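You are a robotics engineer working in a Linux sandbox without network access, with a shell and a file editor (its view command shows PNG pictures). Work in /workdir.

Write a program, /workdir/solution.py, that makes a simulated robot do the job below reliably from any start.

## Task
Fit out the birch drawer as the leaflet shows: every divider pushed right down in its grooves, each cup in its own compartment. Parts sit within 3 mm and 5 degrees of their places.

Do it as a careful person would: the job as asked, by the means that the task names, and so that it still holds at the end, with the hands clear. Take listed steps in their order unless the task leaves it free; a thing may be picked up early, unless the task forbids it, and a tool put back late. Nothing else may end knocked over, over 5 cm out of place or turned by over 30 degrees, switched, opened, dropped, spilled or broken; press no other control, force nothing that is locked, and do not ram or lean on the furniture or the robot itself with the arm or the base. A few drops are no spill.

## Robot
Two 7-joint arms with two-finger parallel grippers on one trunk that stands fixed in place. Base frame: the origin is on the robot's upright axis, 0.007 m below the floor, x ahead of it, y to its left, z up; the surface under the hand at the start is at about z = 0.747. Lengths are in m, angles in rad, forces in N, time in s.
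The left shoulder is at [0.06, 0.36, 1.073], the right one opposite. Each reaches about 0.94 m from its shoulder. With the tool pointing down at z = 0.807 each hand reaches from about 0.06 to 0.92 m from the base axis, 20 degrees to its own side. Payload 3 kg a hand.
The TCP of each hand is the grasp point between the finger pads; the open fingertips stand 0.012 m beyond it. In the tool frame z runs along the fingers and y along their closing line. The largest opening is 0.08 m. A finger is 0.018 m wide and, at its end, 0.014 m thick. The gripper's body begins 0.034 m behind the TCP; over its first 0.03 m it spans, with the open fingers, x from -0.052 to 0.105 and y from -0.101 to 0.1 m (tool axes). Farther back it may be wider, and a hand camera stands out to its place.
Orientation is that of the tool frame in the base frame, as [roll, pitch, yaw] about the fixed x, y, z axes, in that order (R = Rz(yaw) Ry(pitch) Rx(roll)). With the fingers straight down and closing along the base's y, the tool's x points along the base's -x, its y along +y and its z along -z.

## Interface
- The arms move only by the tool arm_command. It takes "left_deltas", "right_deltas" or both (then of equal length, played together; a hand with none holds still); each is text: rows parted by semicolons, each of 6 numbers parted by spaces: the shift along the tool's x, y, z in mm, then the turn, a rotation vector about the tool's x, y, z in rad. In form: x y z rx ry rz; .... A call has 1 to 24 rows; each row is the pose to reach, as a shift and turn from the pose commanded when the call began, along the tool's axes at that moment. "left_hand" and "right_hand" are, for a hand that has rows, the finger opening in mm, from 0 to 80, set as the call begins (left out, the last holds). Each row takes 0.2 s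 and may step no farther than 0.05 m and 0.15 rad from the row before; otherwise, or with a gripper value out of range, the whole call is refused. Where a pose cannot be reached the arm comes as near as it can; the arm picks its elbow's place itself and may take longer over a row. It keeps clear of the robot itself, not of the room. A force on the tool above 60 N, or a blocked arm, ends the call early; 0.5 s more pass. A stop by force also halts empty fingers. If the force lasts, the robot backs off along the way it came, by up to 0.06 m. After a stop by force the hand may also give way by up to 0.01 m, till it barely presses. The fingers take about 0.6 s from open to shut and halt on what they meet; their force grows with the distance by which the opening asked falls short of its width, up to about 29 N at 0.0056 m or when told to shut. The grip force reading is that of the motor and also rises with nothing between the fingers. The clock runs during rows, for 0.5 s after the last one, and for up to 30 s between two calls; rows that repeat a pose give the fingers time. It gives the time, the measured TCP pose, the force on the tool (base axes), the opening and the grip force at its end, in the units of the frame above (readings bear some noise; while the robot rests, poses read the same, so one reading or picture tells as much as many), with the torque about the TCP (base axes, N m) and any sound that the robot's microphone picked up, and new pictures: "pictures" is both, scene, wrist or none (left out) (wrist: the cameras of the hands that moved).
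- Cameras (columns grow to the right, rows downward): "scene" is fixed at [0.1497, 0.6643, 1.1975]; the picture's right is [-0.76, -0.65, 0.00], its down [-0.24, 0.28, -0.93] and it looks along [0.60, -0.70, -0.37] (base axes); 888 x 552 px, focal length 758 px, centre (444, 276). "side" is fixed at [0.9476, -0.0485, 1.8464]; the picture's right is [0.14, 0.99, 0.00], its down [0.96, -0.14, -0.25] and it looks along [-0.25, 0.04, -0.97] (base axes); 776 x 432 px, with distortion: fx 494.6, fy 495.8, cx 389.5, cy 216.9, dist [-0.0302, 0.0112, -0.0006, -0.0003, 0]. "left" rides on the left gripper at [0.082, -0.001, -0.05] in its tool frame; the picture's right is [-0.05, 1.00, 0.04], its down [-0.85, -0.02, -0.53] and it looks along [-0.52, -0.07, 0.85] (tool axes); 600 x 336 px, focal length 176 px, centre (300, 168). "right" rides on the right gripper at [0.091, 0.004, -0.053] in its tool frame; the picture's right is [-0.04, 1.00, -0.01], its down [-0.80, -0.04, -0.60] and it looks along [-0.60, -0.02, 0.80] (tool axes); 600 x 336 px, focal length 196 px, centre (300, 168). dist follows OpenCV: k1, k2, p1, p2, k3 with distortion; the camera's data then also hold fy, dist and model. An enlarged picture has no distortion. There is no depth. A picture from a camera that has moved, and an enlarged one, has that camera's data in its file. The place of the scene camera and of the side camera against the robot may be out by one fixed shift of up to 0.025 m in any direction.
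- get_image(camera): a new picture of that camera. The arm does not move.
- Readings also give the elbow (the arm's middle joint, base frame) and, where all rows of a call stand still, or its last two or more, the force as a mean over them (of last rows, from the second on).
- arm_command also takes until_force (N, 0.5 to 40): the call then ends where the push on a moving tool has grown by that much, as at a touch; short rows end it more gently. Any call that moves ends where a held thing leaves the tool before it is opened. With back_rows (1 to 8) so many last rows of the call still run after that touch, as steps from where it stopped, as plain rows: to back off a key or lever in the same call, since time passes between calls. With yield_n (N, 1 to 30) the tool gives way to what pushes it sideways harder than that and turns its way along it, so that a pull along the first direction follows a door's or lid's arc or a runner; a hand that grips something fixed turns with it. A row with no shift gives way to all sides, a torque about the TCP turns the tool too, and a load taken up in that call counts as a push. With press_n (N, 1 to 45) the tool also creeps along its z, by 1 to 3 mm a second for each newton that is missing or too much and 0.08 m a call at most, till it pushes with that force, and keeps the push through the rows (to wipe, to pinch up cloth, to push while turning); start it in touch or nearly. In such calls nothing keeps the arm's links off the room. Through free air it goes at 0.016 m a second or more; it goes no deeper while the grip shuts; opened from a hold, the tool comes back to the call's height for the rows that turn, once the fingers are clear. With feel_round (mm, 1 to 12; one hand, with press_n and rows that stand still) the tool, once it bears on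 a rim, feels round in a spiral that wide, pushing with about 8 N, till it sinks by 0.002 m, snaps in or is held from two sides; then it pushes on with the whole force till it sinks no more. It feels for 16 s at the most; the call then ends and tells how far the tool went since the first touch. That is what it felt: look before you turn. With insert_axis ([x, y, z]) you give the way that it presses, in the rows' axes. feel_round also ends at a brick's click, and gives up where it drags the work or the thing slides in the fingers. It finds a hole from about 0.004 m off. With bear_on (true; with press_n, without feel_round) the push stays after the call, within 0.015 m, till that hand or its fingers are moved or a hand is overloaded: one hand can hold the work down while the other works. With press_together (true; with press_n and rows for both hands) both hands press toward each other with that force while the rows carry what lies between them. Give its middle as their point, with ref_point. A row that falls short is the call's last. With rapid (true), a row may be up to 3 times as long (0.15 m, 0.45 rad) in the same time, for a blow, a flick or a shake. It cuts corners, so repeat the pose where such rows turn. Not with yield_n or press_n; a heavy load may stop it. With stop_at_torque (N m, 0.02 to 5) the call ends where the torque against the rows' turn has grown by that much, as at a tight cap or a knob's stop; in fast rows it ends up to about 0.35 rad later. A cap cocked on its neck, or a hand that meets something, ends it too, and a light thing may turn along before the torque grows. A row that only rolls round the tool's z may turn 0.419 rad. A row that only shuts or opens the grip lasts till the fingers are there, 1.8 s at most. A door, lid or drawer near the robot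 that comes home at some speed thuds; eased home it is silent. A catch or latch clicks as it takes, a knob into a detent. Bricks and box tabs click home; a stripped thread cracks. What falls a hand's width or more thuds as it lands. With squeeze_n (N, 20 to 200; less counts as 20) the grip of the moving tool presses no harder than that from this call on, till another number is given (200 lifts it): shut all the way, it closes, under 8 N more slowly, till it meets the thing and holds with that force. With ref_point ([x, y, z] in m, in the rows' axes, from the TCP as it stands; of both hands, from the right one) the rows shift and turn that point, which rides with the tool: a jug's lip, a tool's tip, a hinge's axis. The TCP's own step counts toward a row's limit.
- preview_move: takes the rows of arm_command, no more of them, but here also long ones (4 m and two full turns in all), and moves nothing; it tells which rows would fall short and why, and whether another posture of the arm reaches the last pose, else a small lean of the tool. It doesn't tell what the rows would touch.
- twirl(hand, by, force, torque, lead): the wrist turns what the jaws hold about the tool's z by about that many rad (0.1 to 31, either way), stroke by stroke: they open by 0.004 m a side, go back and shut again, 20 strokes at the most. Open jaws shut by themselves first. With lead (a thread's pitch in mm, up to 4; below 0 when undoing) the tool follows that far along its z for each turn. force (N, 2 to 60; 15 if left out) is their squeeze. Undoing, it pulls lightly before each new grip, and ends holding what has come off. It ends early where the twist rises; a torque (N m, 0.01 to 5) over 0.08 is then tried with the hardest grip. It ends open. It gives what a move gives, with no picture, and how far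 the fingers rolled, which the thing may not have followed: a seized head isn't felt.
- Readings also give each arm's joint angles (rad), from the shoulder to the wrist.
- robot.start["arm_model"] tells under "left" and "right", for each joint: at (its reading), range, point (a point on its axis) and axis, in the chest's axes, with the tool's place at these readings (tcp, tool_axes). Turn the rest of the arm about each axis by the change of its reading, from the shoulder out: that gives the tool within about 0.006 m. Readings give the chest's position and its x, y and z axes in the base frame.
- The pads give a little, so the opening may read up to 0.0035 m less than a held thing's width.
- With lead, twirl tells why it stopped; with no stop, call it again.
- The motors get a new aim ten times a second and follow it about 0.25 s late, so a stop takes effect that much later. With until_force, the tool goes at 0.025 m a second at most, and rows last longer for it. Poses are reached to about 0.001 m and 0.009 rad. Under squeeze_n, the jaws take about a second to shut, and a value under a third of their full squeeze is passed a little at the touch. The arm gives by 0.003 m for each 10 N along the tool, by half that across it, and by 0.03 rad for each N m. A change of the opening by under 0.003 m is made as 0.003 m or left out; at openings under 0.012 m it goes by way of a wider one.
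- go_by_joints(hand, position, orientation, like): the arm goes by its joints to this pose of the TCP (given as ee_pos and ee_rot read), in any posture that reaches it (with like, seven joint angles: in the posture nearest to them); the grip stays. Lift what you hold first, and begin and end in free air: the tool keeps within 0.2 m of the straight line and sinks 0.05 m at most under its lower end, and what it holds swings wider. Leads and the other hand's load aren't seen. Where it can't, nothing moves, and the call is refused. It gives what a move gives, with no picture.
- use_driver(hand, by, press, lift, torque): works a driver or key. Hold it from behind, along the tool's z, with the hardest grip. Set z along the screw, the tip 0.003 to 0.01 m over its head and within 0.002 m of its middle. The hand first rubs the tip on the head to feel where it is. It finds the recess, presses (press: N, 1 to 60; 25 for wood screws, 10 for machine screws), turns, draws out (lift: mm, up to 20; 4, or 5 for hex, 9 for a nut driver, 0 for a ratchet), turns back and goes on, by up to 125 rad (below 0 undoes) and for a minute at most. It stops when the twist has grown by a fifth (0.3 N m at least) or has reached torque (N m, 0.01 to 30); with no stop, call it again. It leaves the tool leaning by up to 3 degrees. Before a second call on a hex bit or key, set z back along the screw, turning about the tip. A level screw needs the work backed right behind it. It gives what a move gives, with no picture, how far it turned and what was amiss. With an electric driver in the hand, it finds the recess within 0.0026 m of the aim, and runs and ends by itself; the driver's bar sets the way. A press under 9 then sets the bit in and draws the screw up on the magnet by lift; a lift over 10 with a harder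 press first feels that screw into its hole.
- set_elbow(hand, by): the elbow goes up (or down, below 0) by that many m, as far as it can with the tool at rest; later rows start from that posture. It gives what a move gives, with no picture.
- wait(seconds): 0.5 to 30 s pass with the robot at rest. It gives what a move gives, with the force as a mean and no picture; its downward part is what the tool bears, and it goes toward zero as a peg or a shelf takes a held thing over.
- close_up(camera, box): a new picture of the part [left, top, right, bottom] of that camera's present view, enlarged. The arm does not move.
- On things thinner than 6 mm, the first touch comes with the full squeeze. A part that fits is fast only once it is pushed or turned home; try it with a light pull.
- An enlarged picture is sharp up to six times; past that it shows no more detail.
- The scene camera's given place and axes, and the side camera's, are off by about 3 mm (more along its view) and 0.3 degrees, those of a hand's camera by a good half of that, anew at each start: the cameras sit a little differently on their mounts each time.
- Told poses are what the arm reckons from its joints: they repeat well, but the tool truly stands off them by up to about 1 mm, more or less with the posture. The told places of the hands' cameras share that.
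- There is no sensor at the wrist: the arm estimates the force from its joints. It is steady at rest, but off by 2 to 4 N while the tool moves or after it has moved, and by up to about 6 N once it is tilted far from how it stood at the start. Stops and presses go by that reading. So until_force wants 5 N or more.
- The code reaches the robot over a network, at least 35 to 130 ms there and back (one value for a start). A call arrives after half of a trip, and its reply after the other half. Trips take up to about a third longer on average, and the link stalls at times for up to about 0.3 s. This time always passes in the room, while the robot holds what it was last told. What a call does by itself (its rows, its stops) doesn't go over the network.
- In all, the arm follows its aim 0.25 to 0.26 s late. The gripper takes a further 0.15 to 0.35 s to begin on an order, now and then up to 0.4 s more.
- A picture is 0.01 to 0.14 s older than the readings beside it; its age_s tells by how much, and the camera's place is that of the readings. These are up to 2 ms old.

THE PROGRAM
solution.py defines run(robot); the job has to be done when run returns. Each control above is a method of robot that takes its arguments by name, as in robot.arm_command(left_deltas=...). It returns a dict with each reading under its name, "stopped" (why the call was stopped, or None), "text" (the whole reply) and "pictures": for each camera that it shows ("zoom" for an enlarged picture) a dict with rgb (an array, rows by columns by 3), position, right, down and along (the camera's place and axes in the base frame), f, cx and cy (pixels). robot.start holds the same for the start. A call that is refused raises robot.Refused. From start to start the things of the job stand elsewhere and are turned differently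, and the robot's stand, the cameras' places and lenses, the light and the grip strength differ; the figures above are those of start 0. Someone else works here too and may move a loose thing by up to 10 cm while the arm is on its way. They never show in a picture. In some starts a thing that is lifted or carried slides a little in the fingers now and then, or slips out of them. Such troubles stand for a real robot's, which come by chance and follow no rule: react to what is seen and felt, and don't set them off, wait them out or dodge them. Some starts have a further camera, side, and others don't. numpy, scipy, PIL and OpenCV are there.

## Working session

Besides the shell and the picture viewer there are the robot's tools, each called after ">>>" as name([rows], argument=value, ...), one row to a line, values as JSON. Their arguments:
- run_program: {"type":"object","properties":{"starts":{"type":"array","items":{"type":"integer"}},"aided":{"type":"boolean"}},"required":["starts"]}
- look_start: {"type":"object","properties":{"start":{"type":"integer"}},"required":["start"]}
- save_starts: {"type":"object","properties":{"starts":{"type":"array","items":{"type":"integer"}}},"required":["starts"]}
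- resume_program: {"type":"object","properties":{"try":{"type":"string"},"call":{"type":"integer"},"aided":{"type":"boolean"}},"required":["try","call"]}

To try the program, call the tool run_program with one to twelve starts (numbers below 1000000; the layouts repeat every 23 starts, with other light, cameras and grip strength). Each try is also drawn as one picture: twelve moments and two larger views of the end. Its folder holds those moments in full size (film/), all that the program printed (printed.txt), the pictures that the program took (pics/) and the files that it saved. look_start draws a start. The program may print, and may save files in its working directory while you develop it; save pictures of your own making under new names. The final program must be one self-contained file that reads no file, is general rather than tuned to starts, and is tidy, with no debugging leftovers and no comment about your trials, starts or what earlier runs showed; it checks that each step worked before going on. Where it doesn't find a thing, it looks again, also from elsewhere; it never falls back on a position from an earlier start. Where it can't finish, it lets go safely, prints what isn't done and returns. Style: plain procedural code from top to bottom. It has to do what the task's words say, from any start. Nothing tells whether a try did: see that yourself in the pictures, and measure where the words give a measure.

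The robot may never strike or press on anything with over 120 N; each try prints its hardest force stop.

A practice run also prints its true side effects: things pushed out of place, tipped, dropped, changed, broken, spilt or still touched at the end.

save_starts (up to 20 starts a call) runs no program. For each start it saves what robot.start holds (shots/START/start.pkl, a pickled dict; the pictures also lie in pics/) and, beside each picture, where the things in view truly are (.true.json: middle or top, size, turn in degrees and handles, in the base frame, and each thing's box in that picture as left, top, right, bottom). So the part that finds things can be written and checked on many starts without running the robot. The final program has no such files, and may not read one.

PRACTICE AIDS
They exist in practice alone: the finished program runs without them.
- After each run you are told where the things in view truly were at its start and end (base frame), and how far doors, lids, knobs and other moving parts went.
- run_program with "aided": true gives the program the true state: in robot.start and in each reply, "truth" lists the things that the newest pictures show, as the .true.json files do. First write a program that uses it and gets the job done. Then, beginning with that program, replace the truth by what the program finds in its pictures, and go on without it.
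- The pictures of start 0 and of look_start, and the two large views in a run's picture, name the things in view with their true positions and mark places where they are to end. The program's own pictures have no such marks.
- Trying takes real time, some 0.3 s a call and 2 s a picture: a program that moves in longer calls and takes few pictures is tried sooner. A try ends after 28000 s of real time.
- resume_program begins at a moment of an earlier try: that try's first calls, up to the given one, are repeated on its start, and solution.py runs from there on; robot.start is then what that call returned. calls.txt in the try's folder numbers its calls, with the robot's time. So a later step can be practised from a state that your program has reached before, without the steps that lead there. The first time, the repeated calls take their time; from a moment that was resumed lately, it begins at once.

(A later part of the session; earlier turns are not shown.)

```bash
cd /workdir && wc -l src/*.py dev/*.py dev/*.sh && cat src/00_head.py src/10_motion.py
```

```text
    54 src/00_head.py
   167 src/10_motion.py
   332 src/20_vision.py
   321 src/30_look.py
   206 src/40_plan.py
   476 src/50_work.py
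    15 src/80_setup.py
    37 dev/base.py
    59 dev/bundle.py
    59 dev/debug.py
     8 dev/depths.py
     9 dev/fallen.py
    35 dev/lib.py
    13 dev/mont.py
    12 dev/plantest.py
    52 dev/probe1.py
    46 dev/probe2.py
    19 dev/probe3.py
    18 dev/probe4.py
    41 dev/probe5.py
    15 dev/probe6.py
    20 dev/probe7.py
    33 dev/rec.py
    28 dev/rec2.py
    16 dev/rec3.py
     5 dev/show.py
    12 dev/showfound.py
     9 dev/spans.py
     7 dev/state.py
     2 dev/sub.py
    14 dev/t1.py
    13 dev/t10.py
    14 dev/t11.py
    15 dev/t12.py
    14 dev/t13.py
     7 dev/t14.py
    12 dev/t15.py
    16 dev/t16.py
     6 dev/t17.py
     7 dev/t18.py
     9 dev/t19.py
    17 dev/t2.py
    18 dev/t20.py
    17 dev/t21.py
     9 dev/t22.py
     9 dev/t23.py
    11 dev/t24.py
     7 dev/t25.py
    15 dev/t26.py
    19 dev/t27.py
    27 dev/t3.py
    20 dev/t4.py
    42 dev/t5.py
    19 dev/t6.py
    15 dev/t7.py
    14 dev/t8.py
    37 dev/t9.py
     7 dev/tr.py
    17 dev/util.py
     2 dev/build.sh
     2 dev/ev.sh
     2 dev/p.sh
    16 dev/rb.sh
  2595 total
from itertools import permutations

import cv2
import numpy as np
from numpy.linalg import inv, norm
from scipy.spatial import ConvexHull
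from scipy.spatial.transform import Rotation

UP = np.array([0.0, 0.0, 1.0])
HANDS = ('left', 'right')

# The arms.
UPPER_ARM, FOREARM, FOREARM_KINK, WRIST_BACK, WRIST_OUT = 0.327, 0.393, 0.21, 0.207, 0.088
STRETCH = 0.716
ARM_STIFFNESS, HARDEST_PUSH = 3300, 56
ROLL_MIDDLE, ROLL_SPAN = {'left': -0.785, 'right': 0.785}, 2.75

# About how high the work lies; the true height is measured.
TABLE = 0.747

# Nothing is put down nearer to the robot than this.
NEAREST = 0.34

# The kit at its nominal size; the real size is this times a measured scale.
DRAWER_DEPTH, DRAWER_WIDTH, DRAWER_HEIGHT, WALL, FLOOR = 0.264, 0.404, 0.061, 0.012, 0.006
THICK, HEIGHT = 0.010, 0.045
GROOVE_WIDTH, GROOVE_DEPTH = 0.0116, 0.0035
LENGTH = {'rail': 0.385, 'grooved': 0.167, 'short': 0.073}
COLUMN, ROW = 0.078, 0.040
RAIL_X, GROOVED_X, BACK_X = 0.047, -0.039, 0.086
RACK_FLOOR, RACK_TOP = 0.006, 0.016
CUP_RADIUS, CUP_WALL, CUP_HEIGHT = 0.029, 0.0032, 0.062
LEAFLET_WIDTH, LEAFLET_HEIGHT, LEAFLET_FOOT, LEAFLET_LEAN = 0.42, 0.307, 0.005, np.pi / 6

# How much wider than a thing the fingers open to take it and to let it go.
TAKING_PLAY = {'rail': 0.010, 'grooved': 0.016, 'short': 0.014, 'cup': 0.018}
LEAVING_PLAY = {'rail': 0.012, 'grooved': 0.012, 'short': 0.010, 'cup': 0.012}

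# Where a board can be taken, counted from its middle.
GRIP_OFFSETS = {'rail': (0, 0.022, 0.058, 0.078, 0.098, 0.136, 0.158, 0.18), 'grooved': (0.02, 0.058), 'short': (0, 0.012, 0.022)}

COUNT = {'rail': 1, 'grooved': 4, 'short': 7, 'cup': 3}
BLUENESS = {'red cup': -0.45, 'white cup': 0, 'blue cup': 0.4}

S = {}


class Setback(Exception):
    """A step went wrong and can be tried again after a fresh look."""


class Stuck(Exception):
    """The job cannot go on."""


# ---------------------------------------------------------------- poses

def turn(vector):
    return Rotation.from_rotvec(vector).as_matrix()


def pose(position, axes=np.eye(3)):
    T = np.zeros(np.shape(position)[:-1] + (4, 4))
    T[..., :3, :3], T[..., :3, 3], T[..., 3, 3] = axes, position, 1
    return T


def upright(x, y, z, yaw):
    return pose([x, y, z], turn(UP * yaw))


def carry(T, points):
    return np.asarray(points, float) @ T[:3, :3].T + T[:3, 3]


def shifted(T, shift):
    return pose(T[:3, 3] + shift, T[:3, :3])


def at_height(T, z):
    return shifted(T, UP * (z - T[2, 3]))


def yaw_of(T):
    return np.arctan2(T[1, 0], T[0, 0])


def wrap(angle, period=2 * np.pi):
    return (angle + period / 2) % period - period / 2


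def gap(A, B):
    """Shift and turn that lead from pose A to pose B, in A's axes."""
    D = inv(A) @ B
    return D[:3, 3], Rotation.from_matrix(D[:3, :3]).as_rotvec()


def between(A, B, share):
    shift, spin = gap(A, B)
    return A @ pose(shift * share, turn(spin * share))


def tool_axes(yaw, pitch=0.0, roll=0.0):
    """Fingers down, the camera facing along yaw; a positive pitch lifts the camera."""
    angles = np.stack(np.broadcast_arrays(yaw, roll, pitch), -1)
    return Rotation.from_euler('ZXY', angles).as_matrix() * [-1, 1, -1]


# ---------------------------------------------------------------- arms

def posture(hand, T):
    """For a tool pose, or a stack of them: the way from shoulder to wrist, its length, and the last joint's roll."""
    z = T[..., :3, 2]
    arm = T[..., :3, 3] - WRIST_BACK * z - S['shoulder'][hand]
    inward = (arm * z).sum(-1, keepdims=True) * z - arm
    inward /= norm(inward, axis=-1, keepdims=True)
    arm += WRIST_OUT * inward
    roll = np.arctan2((inward * T[..., :3, 1]).sum(-1), (inward * T[..., :3, 0]).sum(-1))
    return arm, norm(arm, axis=-1), wrap(roll - ROLL_MIDDLE[hand]) + ROLL_MIDDLE[hand]


def bend(hand, T):
    """The sine of the angle by which the tool points under the line of the forearm."""
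    arm, distance, _ = posture(hand, T)
    corner = np.arccos(np.minimum((distance ** 2 + FOREARM ** 2 - UPPER_ARM ** 2) / (2 * distance * FOREARM), 1))
    dip = corner + FOREARM_KINK - np.arcsin(arm[..., 2] / distance)
    outward = (T[..., :2, 2] * arm[..., :2]).sum(-1) / norm(arm[..., :2], axis=-1)
    return -outward * np.sin(dip) - T[..., 2, 2] * np.cos(dip)


def reaches(hand, T, stretch=STRETCH):
    arm, distance, roll = posture(hand, T)
    raised = (arm[..., 2] + S['shoulder'][hand][2] > S['table'] + 0.14) & (T[..., 2, 2] < -0.35)
    return (0.26 < distance) & (distance < stretch) & (abs(roll - ROLL_MIDDLE[hand]) < ROLL_SPAN) & raised


def tool(hand):
    reading = S['reading']
    return pose(reading[hand + '_ee_pos'], Rotation.from_euler('xyz', reading[hand + '_ee_rot']).as_matrix())


def opening(hand):
    return S['reading'][hand + '_grip_width']


def load(hand):
    return S['reading'][hand + '_force'][2]


def send(hand, poses, width=None, touching=False, **options):
    """One call with a row for each pose. True if all rows ran."""
    aim = S['aim'][hand]
    rows = []
    for T in poses:
        shift, spin = gap(aim, T)
        rows.append(' '.join('%.5f' % v for v in np.r_[shift * 1000, spin]))
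    if width is not None:
        options[hand + '_hand'] = float(np.clip(width * 1000, 0, 80))
    options[hand + '_deltas'] = '; '.join(rows)
    reading = S['reading'] = S['robot'].arm_command(**options)
    whole = reading['stopped'] is None and 'out of reach' not in reading['text']
    if not whole or 'press_n' in options:
        S['aim'][hand], S['trust'][hand] = tool(hand), 0
    elif touching:
        S['aim'][hand] = poses[-1]
    else:
        # The commanded pose is not told: it is averaged from where the free arm comes to rest.
        astray = norm(gap(poses[-1], tool(hand))[0]) > 0.004
        S['trust'][hand] = 1 if astray else min(S['trust'][hand] + 1, 5)
        S['aim'][hand] = between(poses[-1], tool(hand), 1 / S['trust'][hand])
    return whole


def move(hand, *waypoints, step=0.045, rest=0, **options):
    """Straight lines through the waypoints, then `rest` rows at rest. True if it got there."""
    poses = [S['aim'][hand]]
    for T in waypoints:
        start = poses[-1]
        shift, spin = gap(start, T)
        count = max(1, int(np.ceil(max(norm(shift) / step, norm(spin) / 0.125))))
        poses += [between(start, T, (i + 1) / count) for i in range(count)]
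    poses = poses[1:] + poses[-1:] * rest
    for first in range(0, len(poses), 24):
        if not send(hand, poses[first:first + 24], **options):
            return False
    return True


def raise_elbow(hand):
    """The elbow drifts sideways, where there may be a wall: this brings it back over the arm."""
    x, y, _ = posture(hand, tool(hand))[0]
    if abs((S['reading'][hand + '_elbow'] - S['shoulder'][hand]) @ [-y, x, 0]) > 0.06 * np.hypot(x, y):
        S['reading'] = S['robot'].set_elbow(hand=hand, by=0.2)
        log('   elbow', hand)


def travel(hand, goal, height, rest=0, width=None):
    """Up to the height, across with the wrist turning the way its joint allows, and down to the goal."""
    start = S['aim'][hand]
    ends = [at_height(T, max(T[2, 3], height)) for T in (start, goal)]
    yaws, leans = [], []
    for T in ends:
        lean = Rotation.align_vectors([T[:3, 2]], [-UP])[0]
        yaw = yaw_of(pose(np.zeros(3), -lean.as_matrix().T @ T[:3, :3]))
        dx, dy, _ = T[:3, 3] - S['shoulder'][hand]
        unwound = np.arctan2(dy, dx) + posture(hand, T)[2]
        yaws.append(unwound + wrap(yaw - unwound))
        leans.append(lean.as_rotvec())
    sweep = np.hypot(yaws[1] - yaws[0], norm(leans[1] - leans[0]))
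    count = max(1, int(np.ceil(max(norm(ends[1][:3, 3] - ends[0][:3, 3]) / 0.044, sweep / 0.115))))
    waypoints = ends[:1] if start[2, 3] < height - 0.002 else []
    for share in np.linspace(0, 1, count + 1)[1:]:
        position, yaw, lean = ((1 - share) * a + share * b for a, b in ([T[:3, 3] for T in ends], yaws, leans))
        waypoints.append(pose(position, turn(lean) @ tool_axes(yaw)))
    raise_elbow(hand)
    while len(waypoints) > 11:
        if not move(hand, *waypoints[:8], width=width, touching=True):
            return False
        del waypoints[:8]
        raise_elbow(hand)
    return move(hand, *waypoints, goal, rest=rest, width=width)
```

```bash
cd /workdir && cat src/20_vision.py
```

```text
# ---------------------------------------------------------------- shapes

def grooved_line(start, end, grooves):
    """Corners from start to end, with grooves cut to the left at these distances from the middle."""
    start, end = np.array(start), np.array(end)
    along = (end - start) / norm(end - start)
    deep = np.array([-along[1], along[0]]) * GROOVE_DEPTH
    corners = [start]
    for at in sorted(grooves):
        near, far = ((start + end) / 2 + along * (at + side * GROOVE_WIDTH / 2) for side in (-1, 1))
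        corners += [near, near + deep, far + deep, far]
    return corners


def ring(corners, z):
    points = np.c_[corners, np.full(len(corners), z)]
    return np.stack([points, np.roll(points, -1, 0)], 1)


def prism(corners, bottom, top):
    low, high = ring(corners, bottom), ring(corners, top)
    return np.concatenate([high, low, np.stack([low[:, 0], high[:, 0]], 1)])


def rectangle(x, y):
    return np.array([[-x, -y], [x, -y], [x, y], [-x, y]])


def make_shapes():
    """Edges, solid boxes and the edges of the hull of each kind of thing, about the middle of its underside."""
    columns, rows = COLUMN * np.array([-1.5, -0.5, 0.5, 1.5]), ROW * np.array([-1, 0, 1])
    shapes = {}
    for kind, grooves in (('rail', columns), ('grooved', rows), ('short', np.zeros(0))):
        x, y = LENGTH[kind] / 2, THICK / 2
        corners = grooved_line([-x, -y], [x, -y], grooves) + [[x, -y]] + grooved_line([x, y], [-x, y], grooves) + [[-x, y]]
        starts, ends = np.r_[-x, grooves + GROOVE_WIDTH / 2], np.r_[grooves - GROOVE_WIDTH / 2, x]
        boxes = [[[a, -y, 0], [b, y, HEIGHT]] for a, b in zip(starts, ends)]
        boxes.append([[-x, GROOVE_DEPTH - y, 0], [x, y - GROOVE_DEPTH, HEIGHT]])
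        shapes[kind] = {'edges': prism(corners, 0, HEIGHT), 'boxes': np.array(boxes), 'hull': prism(rectangle(x, y), 0, HEIGHT)}

    a, b, top = DRAWER_DEPTH / 2, DRAWER_WIDTH / 2, DRAWER_HEIGHT
    x, y = a - WALL, b - WALL
    sides = np.r_[GROOVED_X + rows, RAIL_X]
    inner = (grooved_line([-x, -y], [-x, y], columns) + grooved_line([-x, y], [x, y], sides)
             + grooved_line([x, y], [x, -y], columns) + grooved_line([x, -y], [-x, -y], -sides))
    boxes = [[[-a, -b, 0], [a, b, FLOOR]]]
    for side in (-1, 1):
        boxes.append([[side * (x + GROOVE_DEPTH), -b, 0], [side * a, b, top]])
        boxes.append([[-a, side * (y + GROOVE_DEPTH), 0], [a, side * b, top]])
        for u, v in zip(np.r_[-b, columns + GROOVE_WIDTH / 2], np.r_[columns - GROOVE_WIDTH / 2, b]):
            boxes.append([[side * x, u, 0], [side * a, v, top]])
        for u, v in zip(np.r_[-a, sides + GROOVE_WIDTH / 2], np.r_[sides - GROOVE_WIDTH / 2, a]):
            boxes.append([[u, side * y, 0], [v, side * b, top]])
    outer = prism(rectangle(a, b), 0, top)
    shapes['drawer'] = {'edges': np.concatenate([outer, prism(inner, FLOOR, top)]), 'boxes': np.sort(boxes, 1)}

    angles = np.linspace(0, 2 * np.pi, 48, endpoint=False)
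    circle = np.c_[np.cos(angles), np.sin(angles)]
    rings = ((CUP_RADIUS, CUP_HEIGHT), (CUP_RADIUS - CUP_WALL, CUP_HEIGHT), (CUP_RADIUS - 0.0006, 0.0006))
    shapes['cup'] = {'edges': np.concatenate([ring(circle * radius, z) for radius, z in rings]),
                     'boxes': np.array([[[-u, -v, 0], [u, v, CUP_HEIGHT]] for u, v in circle[2:11:2] * CUP_RADIUS]),
                     'hull': prism(circle[::3] * CUP_RADIUS, 0, CUP_HEIGHT)}

    y, z = LEAFLET_WIDTH / 2, LEAFLET_HEIGHT
    shapes['leaflet'] = {'edges': np.roll(ring([[-y, 0], [y, 0], [y, z], [-y, z]], 0), 1, 2), 'boxes': np.array([[[0, -y, 0], [0.1, y, z]]])}
    return shapes


SHAPES = make_shapes()


def shape(kind, scale=None):
    scale = 1 if kind == 'leaflet' else scale or S['scale']
    return SHAPES[kind]['edges'] * scale, SHAPES[kind]['boxes'] * scale


def along_edges(edges, counts):
    """So many evenly spread points on each edge, and the edge's direction at each."""
    index = np.repeat(np.arange(len(edges)), counts)
    share = (np.arange(len(index)) - np.repeat(np.cumsum(counts) - counts, counts) + 0.5) / counts[index]
    run = (edges[:, 1] - edges[:, 0])[index]
    return edges[index, 0] + run * share[:, None], run / norm(run, axis=1, keepdims=True)


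def finger_boxes(width):
    parts = ((0, 0.0145, -0.007, 0.0105), (0.005, 0.021, -0.017, -0.008), (0.011, 0.027, -0.035, -0.017))
    return np.sort([[[-0.0095, side * (width / 2 + inner), back], [0.0095, side * (width / 2 + outer), front]]
                    for side in (-1, 1) for inner, outer, back, front in parts], 1)


def hand_boxes(width):
    """Boxes round all that the hand hides from its camera, in the tool's axes."""
    body = [[[-0.022, -0.102, -0.11], [0.022, 0.102, -0.034]], [[-0.052, -0.018, -0.08], [-0.022, 0.018, -0.034]]]
    return np.concatenate([body, finger_boxes(width) + [[-0.001], [0.001]]])


# ---------------------------------------------------------------- pictures

def eye_of(picture):
    axes = Rotation.from_matrix(np.c_[picture['right'], picture['down'], picture['along']]).as_matrix()
    return pose(picture['position'], axes)


def project(view, points):
    """Pixel places of points, counted so that the first pixel's middle is 0."""
    local = carry(inv(view['eye']), points)
    return local[..., :2] / np.maximum(local[..., 2:], 1e-4) * view['f'] + view['centre'] - 0.5


def in_frame(view, pixels, margin=0):
    return ((pixels > margin) & (pixels < np.array(view['image'].shape[1::-1]) - 1 - margin)).all(-1)


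def read_pixels(image, pixels):
    flat = np.clip(pixels, -10, 10000).astype(np.float32).reshape(len(pixels), -1, 2)
    values = cv2.remap(image, flat, None, cv2.INTER_LINEAR, borderMode=cv2.BORDER_REPLICATE)
    return values.reshape(pixels.shape[:-1] + image.shape[2:])


def solid(thing):
    return thing['T'], shape(thing['kind'])[1]


def free_sight(view, points, solids):
    """The share of the way to each point that is clear of the camera's own hand and the solids."""
    share = np.ones(len(points))
    for T, boxes in list(solids) + view['blinds']:
        eye = carry(inv(T), view['eye'][:3, 3])
        rays, met = carry(inv(T), points) - eye + 1e-12, np.arange(len(points))
        for group in (np.array([[boxes[:, 0].min(0), boxes[:, 1].max(0)]]), boxes):
            low, high = ((bound - eye).T[..., None] / rays[met].T[:, None] for bound in (group[:, 0] + 0.0001, group[:, 1] - 0.0001))
            enter, leave = np.minimum(low, high).max(0), np.maximum(low, high).min(0)
            first = np.where((enter < leave) & (leave > 0), enter, 1).min(0)
            met, first = met[first < 1], first[first < 1]
        share[met] = np.minimum(share[met], first)
    return share


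def hidden(view, points, solids):
    return free_sight(view, points, solids) < 1


def depth_map(view, solids):
    """For every fourth pixel: how deep, up to a metre, the view is free."""
    v, u = np.mgrid[:view['image'].shape[0]:4, :view['image'].shape[1]:4] + 2
    rays = np.c_[(np.c_[u.ravel(), v.ravel()] - view['centre']) / view['f'], np.ones(u.size)]
    return free_sight(view, carry(view['eye'], rays), solids).reshape(u.shape)


def edge_field(image, blur=0.8):
    """Edges as doubled directions (cos, sin), nearly 1 long on the crest of any clear edge."""
    image = cv2.GaussianBlur(image, (0, 0), blur)
    gx, gy = (cv2.Scharr(image, cv2.CV_32F, *order) / 32 for order in ((1, 0), (0, 1)))
    field = np.dstack([(gx * gx - gy * gy).sum(2), (2 * gx * gy).sum(2)])
    power = norm(field, axis=2) + 1e-9
    strength = np.sqrt(power)
    crest = cv2.dilate(strength, np.ones((3, 3), np.uint8))
    weight = (strength / crest) ** 2 * strength / (strength + 2.5)
    return (field * (weight / power)[..., None]).astype(np.float32)


def doubled(directions):
    """Doubled direction of the normal to lines with these directions."""
    angle = 2 * np.arctan2(directions[..., 1], directions[..., 0])
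    return -np.stack([np.cos(angle), np.sin(angle)], -1)


def detect(views, outline, z, centre, half, yaws, pitch, count=1, solids=()):
    """Best places (score, x, y, yaw) for a level outline at height z, within `half` of the centre."""
    radius = int(norm(outline[..., :2], axis=2).max() / pitch) + 2
    xs, ys = (c + pitch * np.arange(-int(h / pitch) - radius, int(h / pitch) + radius + 1) for c, h in zip(centre, half))
    grid = np.dstack(np.broadcast_arrays(xs[None], ys[:, None], z))
    total, number = 0, 0.2
    for view in views:
        pixels, rays = project(view, grid), view['eye'][:3, 3] - grid
        coarse = grid[::3, ::3]
        seen = in_frame(view, pixels[::3, ::3], 4)
        seen[seen] = ~hidden(view, coarse[seen], solids)
        weight = (cv2.resize(seen.astype(np.float32), grid.shape[1::-1]) > 0.9) * (rays[..., 2] / norm(rays, axis=2)) ** 4
        shrink = pitch * view['f'] / rays[0, 0, 2]
        image = cv2.GaussianBlur(view['image'], (0, 0), 0.3 * shrink) if shrink > 1.3 else view['image']
        total += edge_field(read_pixels(image, pixels), 0.6) * (weight * read_pixels(view['unclaimed'], pixels))[..., None]
        number += weight
    field = (total / number[..., None]).astype(np.float32)

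    lengths = norm(outline[:, 1] - outline[:, 0], axis=1)
    counts = np.ceil(lengths / (0.25 * pitch)).astype(int)
    points, directions = along_edges(outline, counts)
    weights = np.repeat(lengths / counts, counts)
    lengthwise = np.abs(directions[:, 0]) > 0.707
    best, best_yaw = np.zeros((2, len(ys) - 2 * radius, len(xs) - 2 * radius))
    for yaw in yaws:
        R = turn(UP * yaw)
        cells = np.rint(points @ R.T / pitch).astype(int) + radius
        score = 1
        for group in (lengthwise, ~lengthwise):
            kernel = np.zeros((2 * radius + 1, 2 * radius + 1, 2), np.float32)
            marks = doubled(directions[group] @ R.T) * (weights[group] / weights[group].sum())[:, None]
            np.add.at(kernel, (cells[group, 1], cells[group, 0]), marks)
            score = score * np.maximum(cv2.matchTemplate(field, kernel, cv2.TM_CCORR) + 0.02, 0)
        best_yaw[score > best] = yaw
        best = np.maximum(best, score)
    rows, columns = np.nonzero(best == cv2.dilate(best, np.ones((5, 5), np.uint8)))
    order = np.argsort(-best[rows, columns])[:count]
    return [(np.sqrt(best[r, c]), xs[c + radius], ys[r + radius], best_yaw[r, c]) for r, c in zip(rows[order], columns[order])]


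def visible_marks(view, edges, T, solids, spacing=4.0):
    """Points and directions, a few pixels apart, on those edges of a thing at T that the view shows."""
    lengths = norm(edges[:, 1] - edges[:, 0], axis=1)
    nearest = norm(carry(T, edges.mean(1)) - view['eye'][:3, 3], axis=1)
    counts = np.clip(lengths * view['f'] / nearest / spacing + 0.3, 1, 250).astype(int)
    points, directions = along_edges(edges, counts)
    pixels = project(view, carry(T, points))
    stride = norm(project(view, carry(T, points + directions * np.repeat(lengths / np.maximum(counts, 1), counts)[:, None])) - pixels, axis=1)
    keep = in_frame(view, pixels, 4) & (np.diff(np.floor(np.cumsum(np.minimum(stride / spacing, 1))), prepend=0) > 0)
    keep[keep] = ~hidden(view, carry(T, points[keep]), solids)
    return points[keep], directions[keep]


def find_edges(view, points, directions, reach):
    """For points on edges: how far off, in pixels, the picture has edges, how strong they are,
    and by how many pixels each point's edge moves with the point."""
    pixels = project(view, points)
    tangent = project(view, points + 1e-4 * directions) - pixels
    tangent /= norm(tangent, axis=1, keepdims=True) + 1e-12
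    normal = tangent[:, ::-1] * [-1, 1]
    slope = np.stack([((project(view, points + 1e-5 * axis) - pixels) * normal).sum(1) / 1e-5 for axis in np.eye(3)], 1)
    steps = np.arange(-reach - 1.5, reach + 1.6, 0.5)
    spots = pixels[:, None, None] + steps[:, None, None] * normal[:, None, None] + np.array([[-1.2], [0], [1.2]]) * tangent[:, None, None]
    profile = read_pixels(view['smooth'], spots).mean(2)
    rise = norm(profile[:, 2:] - profile[:, :-2], axis=2)
    before, here, after = rise[:, :-2], rise[:, 1:-1], rise[:, 2:]
    crest = (here > before) & (here >= after) & (here > 2.0)
    offsets = steps[2:-2] + 0.25 * (after - before) / np.maximum(2 * here - before - after, 1e-6)
    return np.where(crest, offsets, 0), np.where(crest, here, 0), slope


def fit_edges(views, edges, boxes, T, give, reach=3.0, solids=()):
    """Moves a shape from T till its edges lie on those in the views. `give` tells how far it may
    shift and turn along its own axes, and grow. Gives pose, growth and the share of edges found."""
    give = np.array(give, float) + 1e-9
    moved, growth, share = np.zeros(7), 1.0, 0.0
    for width in (reach, max(0.6 * reach, 1.5), 1.5, 1.0):
        offsets, strengths, slopes = [], [], []
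        for view in views:
            points, directions = visible_marks(view, edges * growth, T, list(solids) + [(T, boxes * growth)])
            if len(points):
                offset, strength, slope = find_edges(view, carry(T, points), directions @ T[:3, :3].T, np.ceil(2 * width))
                slope = slope @ T[:3, :3]
                offsets.append(offset)
                strengths.append(strength)
                slopes.append(np.c_[slope, np.cross(points, slope), (points * slope).sum(1)])
        if sum(map(len, offsets)) < 12:
            return T, growth, 0.0
        offsets, strengths, J = np.vstack(offsets), np.vstack(strengths), np.vstack(slopes) * give
        trust = strengths / (strengths + 6)
        step, each = np.zeros(7), np.arange(len(J))
        for _ in range(5):
            misses = offsets - (J @ step)[:, None]
            merit = trust / (1 + (misses / width) ** 2) ** 2
            pick = merit.argmax(1)
            weight = merit[each, pick] * 4 / width ** 2
            step = np.linalg.solve(J.T @ (J * weight[:, None]) + np.eye(7), J.T @ (weight * offsets[each, pick]) - moved)
        moved += step
        T = T @ pose((step * give)[:3], turn((step * give)[3:6]))
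        growth *= 1 + step[6] * give[6]
        share = ((np.abs(misses) < 0.9) & (strengths > 2.5)).any(1).mean()
    return T, growth, share


def agreement(view, T, points, directions, shifts=0):
    """For each mark of a thing at T: nearly 1 where the view has an edge that runs its way."""
    tangents = project(view, carry(T, points + 1e-4 * directions)) - project(view, carry(T, points))
    return (read_pixels(view['field'], project(view, carry(T, points + shifts))) * doubled(tangents)).sum(-1)


def best_shift(views, edges, boxes, T, shifts, solids=()):
    """The score and the pose, among T shifted along its own axes, whose edges lie best on those in the views."""
    total, count = np.zeros(len(shifts)), 1e-9
    for view in views:
        points, directions = visible_marks(view, edges, T, list(solids) + [(T, boxes)], spacing=8.0)
        if len(points):
            total, count = total + agreement(view, T, points, directions, shifts[:, None]).sum(1), count + len(points)
    return total.max() / count, T @ pose(shifts[total.argmax()])


def softened(view, blur):
    return dict(view, field=cv2.GaussianBlur(view['field'], (0, 0), blur))


def silhouette_scores(views, hull, poses):
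    """For each of many poses of a hull: how well its silhouette lies on the edges in the views."""
    count = len(hull) // 3
    sides, ups = np.cross(hull[:count, 1] - hull[:count, 0], UP), np.tile(UP, (count, 1))
    faces = np.stack([np.r_[sides, sides, sides], np.r_[ups, -ups, np.roll(sides, 1, 0)]], 1)
    counts = np.clip(norm(hull[:, 1] - hull[:, 0], axis=1) / 0.009, 1, 12).astype(int)
    (points, directions), faces = along_edges(hull, counts), np.repeat(faces, counts, 0)
    total, number = 0, 10
    for view in views:
        eyes = np.einsum('pji,pj->pi', poses[:, :3, :3], view['eye'][:3, 3] - poses[:, :3, 3])
        facing = np.inner(eyes, faces) > (faces * points[:, None]).sum(2)
        which, mark = np.nonzero(facing[..., 0] != facing[..., 1])
        pairs = np.stack([points, points + 1e-4 * directions], 1)[mark] @ poses[which, :3, :3].swapaxes(1, 2) + poses[which, None, :3, 3]
        pixels = project(view, pairs)
        seen = in_frame(view, pixels[:, 0])
        u, v = np.rint(pixels[seen, 0]).astype(int).T
        clear = carry(inv(view['eye']), pairs[seen, 0])[:, 2] < view['depth'][v // 4, u // 4] + 0.003
        agreeing = (view['field'][v, u] * doubled(pixels[seen, 1] - pixels[seen, 0])).sum(1)
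        bins = 2 * which[seen] + (abs(directions[mark[seen], 0]) > 0.707)
        total, number = total + np.bincount(bins, agreeing * clear, 2 * len(poses)), number + np.bincount(bins, clear, 2 * len(poses))
    return np.sqrt(np.maximum(total / number + 0.03, 0).reshape(-1, 2).prod(1))


def tumble(views, hull, T, random):
    """A random search about T, from coarse to fine, for the best silhouette. Gives score and pose."""
    middle, best = pose(hull.mean((0, 1))), T[None]
    turning = np.minimum(0.02 / norm((hull[:, 0] - middle[:3, 3])[:, None] * (1 - np.eye(3)), axis=2).max(0), 0.6)
    for spread in (1, 0.7, 0.5, 0.35, 0.25, 0.15, 0.1, 0.05):
        shifts, spins = random.normal(0, spread, (2, 400, 3))
        poses = best[np.arange(400) % len(best)] @ middle @ pose(shifts * 0.009, turn(spins * turning)) @ inv(middle)
        poses[:, 2, 3] = np.maximum(poses[:, 2, 3], S['table'] - (poses[:, 2, :3] @ hull[:, 0].T).min(1))
        scores = silhouette_scores([view['soft'][int(spread < 0.3)] for view in views], hull, poses)
        best = poses[np.argsort(-scores)[:10]]
    return scores.max(), best[0]


def lattice(halves, step):
    axes = [np.arange(-round(half / step), round(half / step) + 1) * step for half in halves]
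    return np.stack(np.meshgrid(*axes), -1).reshape(-1, 3)
```

```bash
cd /workdir && cat src/30_look.py
```

```text
# ---------------------------------------------------------------- looking

def other(hand):
    return HANDS[hand == 'left']


def side_of(hand):
    return 1 if hand == 'left' else -1


def parked(hand):
    return pose([0.35, 0.34 * side_of(hand), 1.06], tool_axes(0))


def park(hand):
    if norm(gap(S['aim'][hand], parked(hand))[0]) > 0.02:
        travel(hand, parked(hand), S['table'] + 0.18)


def snap(hand, points=None, most=4.0):
    """A view from a hand's camera, enlarged as far as the points, if any, allow."""
    camera = S['camera'][hand]
    size, zoom = camera['size'], 1.0
    if points is not None:
        pixels = np.clip(project(dict(camera, eye=tool(hand) @ camera['mount']), points), 0, size)
        low, high = pixels.min(0), pixels.max(0)
        zoom = min(most, *(size / (high - low + 1)))
    if zoom < 1.1:
        picture = S['robot'].get_image(camera=hand)['pictures'][hand]
    else:
        corner = np.clip((low + high - size / zoom) / 2, 0, size - size / zoom)
        picture = S['robot'].close_up(camera=hand, box=np.r_[corner, corner + size / zoom].tolist())['pictures']['zoom']
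    T = eye_of(picture) @ inv(camera['told'])
    image = picture['rgb'].astype(np.float32)
    return {'image': image, 'smooth': cv2.GaussianBlur(image, (0, 0), 0.6), 'field': edge_field(image),
            'unclaimed': np.ones(image.shape[:2], np.float32),
            'f': picture['f'], 'centre': np.array([picture['cx'], picture['cy']]),
            'eye': T @ camera['mount'], 'tool': T, 'blinds': [(T, hand_boxes(opening(hand)))]}


def viewpoint(hand, target, yaw, tilt, distance):
    """The tool pose at which the camera faces along yaw and sees the target at that tilt from plumb."""
    axes = tool_axes(yaw, max(0.44 - tilt, -0.4))
    eye = target + distance * turn(UP * yaw) @ [-np.sin(tilt), 0, np.cos(tilt)]
    return pose(eye - axes @ S['camera'][hand]['mount'][:3, 3], axes)


def look(hand, target, yaw, tilt, distance):
    """Aims the camera at the target, as near to that tilt as the arm allows."""
    park(other(hand))
    for lean in np.arange(tilt, 1.0, 0.05):
        goal = viewpoint(hand, target, yaw, lean, distance)
        if reaches(hand, goal, 0.70):
            return travel(hand, goal, S['table'] + 0.18, rest=3)
    return False


def watch(hand, T):
    """Brings the idle hand to where it sees the face of a board at T, from its own side of the table."""
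    options = []
    for yaw in -side_of(hand) * np.radians(np.arange(30, 151, 5)):
        goal = viewpoint(hand, np.r_[T[:2, 3], S['table'] + 0.08], yaw, 1.15, 0.35)
        if reaches(hand, goal, 0.69) and goal[0, 3] < 0.8 and overhang(carry(goal, hand_points(hand, 0.08))) < 0.07:
            options.append((abs(np.cos(yaw - yaw_of(T))) ** 2 + 0.1 * abs(yaw), goal))
    travel(hand, min(options, key=lambda option: option[0])[1], S['table'] + 0.18, width=0.08, rest=3)


def calibrate(hand):
    """Finds how the camera truly sits on the hand, from the edges of the fingers."""
    travel(hand, pose([0.45, 0.3 * side_of(hand), 0.97], tool_axes(0, 0.7)), 0.97, rest=3, width=0.08)
    view = snap(hand, tool(hand)[None, :3, 3], 2.2)
    edges = np.array([[[9, 2, 9.54], [9, 13, 9.54]], [[9, 9.4, -4], [9, 9.4, 8.5]], [[9, 14.29, -4], [9, 14.29, 8.5]],
                      [[-9, 1, -5.48], [-9, 5.5, -5.48]], [[-7, 8.46, -5.48], [7, 8.46, -5.48]]]) / 1000 + [0, opening(hand) / 2, 0]
    edges, boxes = np.concatenate([edges, edges * [1, -1, 1]]), np.zeros((0, 2, 3))
    view['blinds'] = []
    T = best_shift([view], edges, boxes, view['tool'], lattice([0.005] * 3, 0.0004))[1]
    T, _, share = fit_edges([view], edges, boxes, T, [0.002] * 3 + [0.0023] * 3 + [0], reach=2.0)
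    if share > 0.4:
        S['camera'][hand]['mount'] = inv(T) @ view['eye']
    return share


def corners(kind, T, margin=0.0):
    boxes = shape(kind)[1]
    low, high = boxes[:, 0].min(0) - [margin, margin, 0], boxes[:, 1].max(0) + [margin, margin, 0]
    return carry(T, np.stack(np.meshgrid(*zip(low, high)), -1).reshape(-1, 3))


def outline(kind, scale=None):
    """The edges round the top of a standing thing."""
    edges = shape(kind, scale)[0]
    if kind in LENGTH:
        x, y, z = edges.max((0, 1))
        return ring(rectangle(x, y), z)
    return edges[(edges[..., 2] > edges[..., 2].max() - 1e-6).all(1)]


def find_drawer():
    """Finds the drawer, and with it the table's height and the scale of the kit."""
    for hand, y in (('left', 0.0), ('right', -0.1), ('left', 0.25), ('right', -0.3)):
        look(hand, [0.66, y, S['table'] + DRAWER_HEIGHT], -0.3 * side_of(hand), 0.3, 0.42)
        wide = snap(hand)
        yaws = np.radians(np.arange(-36, 37, 2))
        score, x, y, yaw, scale = max(
            detect([wide], outline('drawer', s), S['table'] + DRAWER_HEIGHT * s, (0.64, y), (0.2, 0.35), yaws, 0.004)[0] + (s,)
            for s in np.arange(0.88, 1.13, 0.02))
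        if score < 0.35:
            continue
        T, growth, _ = fit_edges([wide], *shape('drawer', scale), upright(x, y, S['table'], yaw), [0.01, 0.01, 0, 0, 0, 0.05, 0.03])
        S['scale'] = scale = scale * growth
        look(hand, carry(T, [-0.02, 0, DRAWER_HEIGHT]), -0.3 * side_of(hand), 0.3, 0.18)
        views = [snap(hand)]
        # One view leaves the distance open: a nearer one picks it along that view's rays.
        eye, trials = wide['eye'][:3, 3], []
        for k in np.arange(0.92, 1.08, 0.003):
            placed = pose(eye + (T[:3, 3] - eye) * k, T[:3, :3])
            trials.append(best_shift(views, *shape('drawer', scale * k), placed, lattice([0.002, 0.002, 0], 0.001)) + (scale * k,))
        _, T, scale = max(trials, key=lambda trial: trial[0])
        T, growth, share = fit_edges(views + [wide], *shape('drawer', scale), T, [0.01, 0.01, 0.01, 0, 0, 0.05, 0.03])
        if share > 0.5:
            # The grooves in the side walls tell which way round it stands.
            edges, boxes = shape('drawer', scale * growth)
            grooves = edges[(abs(edges[:, 0, 0]) < 0.1 * scale) & (np.ptp(edges[..., 2], axis=1) > 0.01)]
            T = max((T, T @ upright(0, 0, 0, np.pi)), key=lambda T: best_shift(views, grooves, boxes, T, lattice([0.002, 0.002, 0], 0.0005))[0])
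            S.update(drawer={'kind': 'drawer', 'T': T}, home=T[:3, 3], scale=scale * growth, table=T[2, 3])
            return wide
    raise Stuck('the drawer was not found')


def find_leaflet(views):
    soft = [softened(view, view['f'] / 150) for view in views]
    trials, fits = [], []
    for yaw in np.radians(np.arange(-30, 31, 1.5)):
        T = upright(*S['drawer']['T'][:3, 3] + [0.3, 0, LEAFLET_FOOT], yaw) @ pose(np.zeros(3), turn([0, LEAFLET_LEAN, 0]))
        trials.append(best_shift(soft, *shape('leaflet'), T, lattice([0.14, 0.22, 0], 0.004) @ T[:3, :3]))
    for _, T in sorted(trials, key=lambda trial: -trial[0])[:6]:
        for reach in (6.0, 4.0):
            T, _, share = fit_edges(views, *shape('leaflet'), T, [0.01, 0.01, 0.01, 0.02, 0, 0.02, 0], reach)
        fits.append((share, T))
    S['leaflet'] = {'kind': 'leaflet', 'T': max(fits, key=lambda fit: fit[0])[1]}
    log('leaflet %.2f' % max(fit[0] for fit in fits), S['leaflet']['T'][:3, 3] * 1000, np.degrees(yaw_of(S['leaflet']['T'])))


def nearest_views(views, T, count=6):
    """The views that have this place nearest to their middle."""
    return sorted(views, key=lambda view: norm(carry(inv(view['eye']), T[:3, 3]) * [0.7, 1, 0.4]))[:count]


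def blueness(views, T):
    rim = carry(T, outline('cup')[:, 0].reshape(2, -1, 3).mean(0))
    colours = []
    for view in nearest_views(views, T, 3):
        pixels = project(view, rim)
        colours.append(read_pixels(view['image'], pixels)[in_frame(view, pixels) & ~hidden(view, rim, [])])
    colour = np.median(np.concatenate(colours + [np.ones((1, 3))]), 0)
    return (colour[2] - colour[0]) / colour.sum()


def name_cups(views):
    cups = [thing for thing in loose() if thing['kind'] == 'cup']
    colours = [blueness(views, cup['T']) for cup in cups]
    free = [name for name in BLUENESS if all(thing['name'] != name for thing in fitted())]
    names = min(permutations(free, len(cups)), key=lambda names: norm([BLUENESS[name] - colour for name, colour in zip(names, colours)]))
    log('   colours', np.array(colours), names)
    for cup, name in zip(cups, names):
        cup['name'] = name


def missing(kind):
    return COUNT[kind] - sum(thing['kind'] == kind for thing in S['things'])


def claim(views, thing):
    """Strikes a known thing's edges out of the views."""
    for view in views:
        points = visible_marks(view, shape(thing['kind'])[0], thing['T'], [solid(thing)], 1.5)[0]
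        u, v = np.rint(project(view, carry(thing['T'], points))).astype(int).T
        keep = np.ones_like(view['unclaimed'])
        keep[v, u] = 0
        view['unclaimed'] *= cv2.erode(keep, np.ones((3, 3), np.uint8))
        view['field'] *= view['unclaimed'][..., None]


def search_table(views, top, z, yaws, pitch, count):
    return detect(views, top, z, (0.66, S['drawer']['T'][1, 3]), (0.4, 0.66), yaws, pitch, count, solids_but(None))


def refit(views, kind, T, play, solids):
    """Fits a thing that may have shifted and turned on what it rests on. Gives pose and the share of edges found."""
    steep = np.minimum(abs(T[2, :3]), 1)
    give = np.r_[play * np.sqrt(1 - steep ** 2), 0.04 * steep * [1, 1, kind != 'cup'], 0]
    return fit_edges(nearest_views(views, T), *shape(kind), T, give, solids=solids)[::2]


def standing_poses(views, kind, floors):
    top, poses = outline(kind), []
    yaws = [0] if kind == 'cup' else np.arange(0, np.pi, 0.0045 / LENGTH[kind])
    for floor in S['table'] + np.array(floors) * S['scale']:
        for _, x, y, yaw in search_table(views, top, floor + top[0, 0, 2], yaws, 0.002, 24):
            poses.append(refit(views, kind, upright(x, y, floor, yaw), 0.002, solids_but(None))[0])
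    return poses


def laid_down(kind):
    """A thing's pose as it lies on its side, about the middle of its underside."""
    _, y, z = shape(kind)[0].max((0, 1))
    return pose([0, z / 2, y], turn([np.pi / 2, 0, 0]))


def flipped(kind, T, axis):
    middle = pose(UP * shape(kind)[0][..., 2].max() / 2)
    return T @ middle @ pose(np.zeros(3), turn(np.eye(3)[axis] * np.pi)) @ inv(middle)


def fallen_poses(views, kind):
    hull, random = SHAPES[kind]['hull'] * S['scale'], np.random.default_rng(len(S['failed']))
    x, y, z = hull.max((0, 1))
    for view in views:
        view['depth'] = depth_map(view, solids_but(None))
        view['soft'] = [softened(view, view['f'] / part) for part in (80, 200)]
    trials, poses = [], []
    for height in S['table'] + np.arange(0.01, 0.08, 0.012):
        for _, *spot, yaw in search_table(views, ring(rectangle(x, z / 2), 0), height, np.arange(0, np.pi, 0.005 / x), 0.003, 12):
            for quarter in range(2 if kind == 'cup' else 1):
                T = upright(*spot, height - y, yaw + quarter * np.pi / 2) @ laid_down(kind)
                trials.append(tumble(nearest_views(views, T, 4), hull, T, random))
    give = [0.002] * 3 + [0.05, 0.002 / x, 0.002 / x * (kind != 'cup'), 0]
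    for _, T in sorted(trials, key=lambda trial: -trial[0])[:15]:
        T = T if T[2, 2] > 0 else flipped(kind, T, 0)
        T = T if T[2, 1] > 0 else flipped(kind, T, 2)
        for start in [T, flipped(kind, T, 1)] if kind == 'cup' else [T]:
            poses.append(fit_edges(nearest_views(views, T), *shape(kind), start, give, solids=solids_but(None))[0])
    return poses


def evidence(views, kind, T):
    """How well the unclaimed edges, both along it and across, bear out a thing at T."""
    edges, boxes = shape(kind)
    if clearance(carry(T, box_points(boxes * [0.8, 0.5, 0.5], 0.004) + UP * 0.01), solids_but(None)) < 0:
        return 0
    totals, counts = np.zeros(2), np.full(2, 30.0)
    for view in nearest_views(views, T):
        points, directions = visible_marks(view, edges, T, solids_but(None) + [(T, boxes)])
        if len(points):
            lengthwise = abs(directions[:, 0]) > 0.707
            totals += np.bincount(lengthwise, agreement(view, T, points, directions), 2)
            counts += np.bincount(lengthwise, minlength=2)
    return np.sqrt(np.maximum(totals / counts, 0).prod())


def adopt(views, kind, poses):
    """Adds the best borne out of these poses to the known things."""
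    trials = [(np.inf, T) for T in poses]
    while trials and missing(kind):
        bound, T = trials.pop()
        score = evidence(views, kind, T)
        if score >= bound:
            S['things'].append({'kind': kind, 'T': T, 'name': kind})
            claim(views, S['things'][-1])
            log('   found', kind, '%.2f' % score, T[:3, 3] * 1000, '%.0f' % np.degrees(yaw_of(T)), '%.0f' % np.degrees(np.arccos(min(T[2, 2], 1))), off(S['things'][-1]))
        elif score > 0.22:
            trials = sorted(trials + [(score, T)], key=lambda trial: trial[0])


def look_down(targets):
    views = []
    for x, y in targets:
        hand = HANDS[int(y < S['drawer']['T'][1, 3] / 2)]
        target = np.array([x, y, S['table'] + 0.05])
        look(hand, target, 0, 0.1, 0.26)
        views.append(snap(hand, [target], 1.5))
    return views


def move_drawer_to(T):
    S['drawer']['T'] = T
    for thing in fitted():
        thing['T'] = T @ thing['place']


def follow_drawer(views):
    T, top = S['drawer']['T'], outline('drawer')
    yaws = yaw_of(T) + np.radians(np.arange(-30, 31, 1))
    _, x, y, yaw = detect(views, top, S['table'] + top[0, 0, 2], T[:2, 3], (0.15, 0.15), yaws, 0.003)[0]
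    T, _, share = fit_edges(views, *shape('drawer'), upright(x, y, S['table'], yaw), [0.005, 0.005, 0, 0, 0, 0.03, 0], reach=4.0)
    log('   follow', mm(S['drawer']['T'], T), '%.2f' % share)
    move_drawer_to(T)


def look_round(spots):
    middle = S['drawer']['T'][:2, 3]
    views = look_down([middle + (x, side * y) for side in (1, -1) for x, y in spots] + [middle + (spots[1][0], 0.54)])
    follow_drawer(views)
    if norm(S['drawer']['T'][:2, 3] - middle) > 0.025:
        S['home'] = S['home'] + np.r_[S['drawer']['T'][:2, 3] - middle, 0]
    return views


def survey(wide=None):
    """Looks all over the table for the parts that are not fitted yet; for those that are not where they
    should be, it looks a second time from elsewhere."""
    before, S['things'] = loose(), fitted()
    views = look_round([(-0.17, 0.11), (0.02, 0.11), (0.2, 0.11), (0.2, 0.36), (0.02, 0.36), (-0.15, 0.33)])
    if wide:
        find_leaflet([wide] + views)
    for thing in others(None):
        claim(views, thing)
    for kind in COUNT:
        poses = [refit(views, kind, thing['T'], 0.002, solids_but(None))[0] for thing in before if thing['kind'] == kind]
        adopt(views, kind, standing_poses(views, kind, [RACK_FLOOR * (kind != 'cup')]) if wide else poses)
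    if any(map(missing, COUNT)):
        more = look_round([(-0.26, 0.04), (-0.06, 0.02), (0.14, 0.02), (0.12, 0.24), (0.1, 0.42), (-0.07, 0.42), (-0.07, 0.24), (-0.26, 0.24)])
        for thing in others(None):
            claim(more, thing)
        views += more
        for kind in filter(missing, COUNT):
            adopt(views, kind, standing_poses(views, kind, [0, RACK_FLOOR, RACK_TOP]) + fallen_poses(views, kind))
    name_cups(views)
    mark_ground()
```

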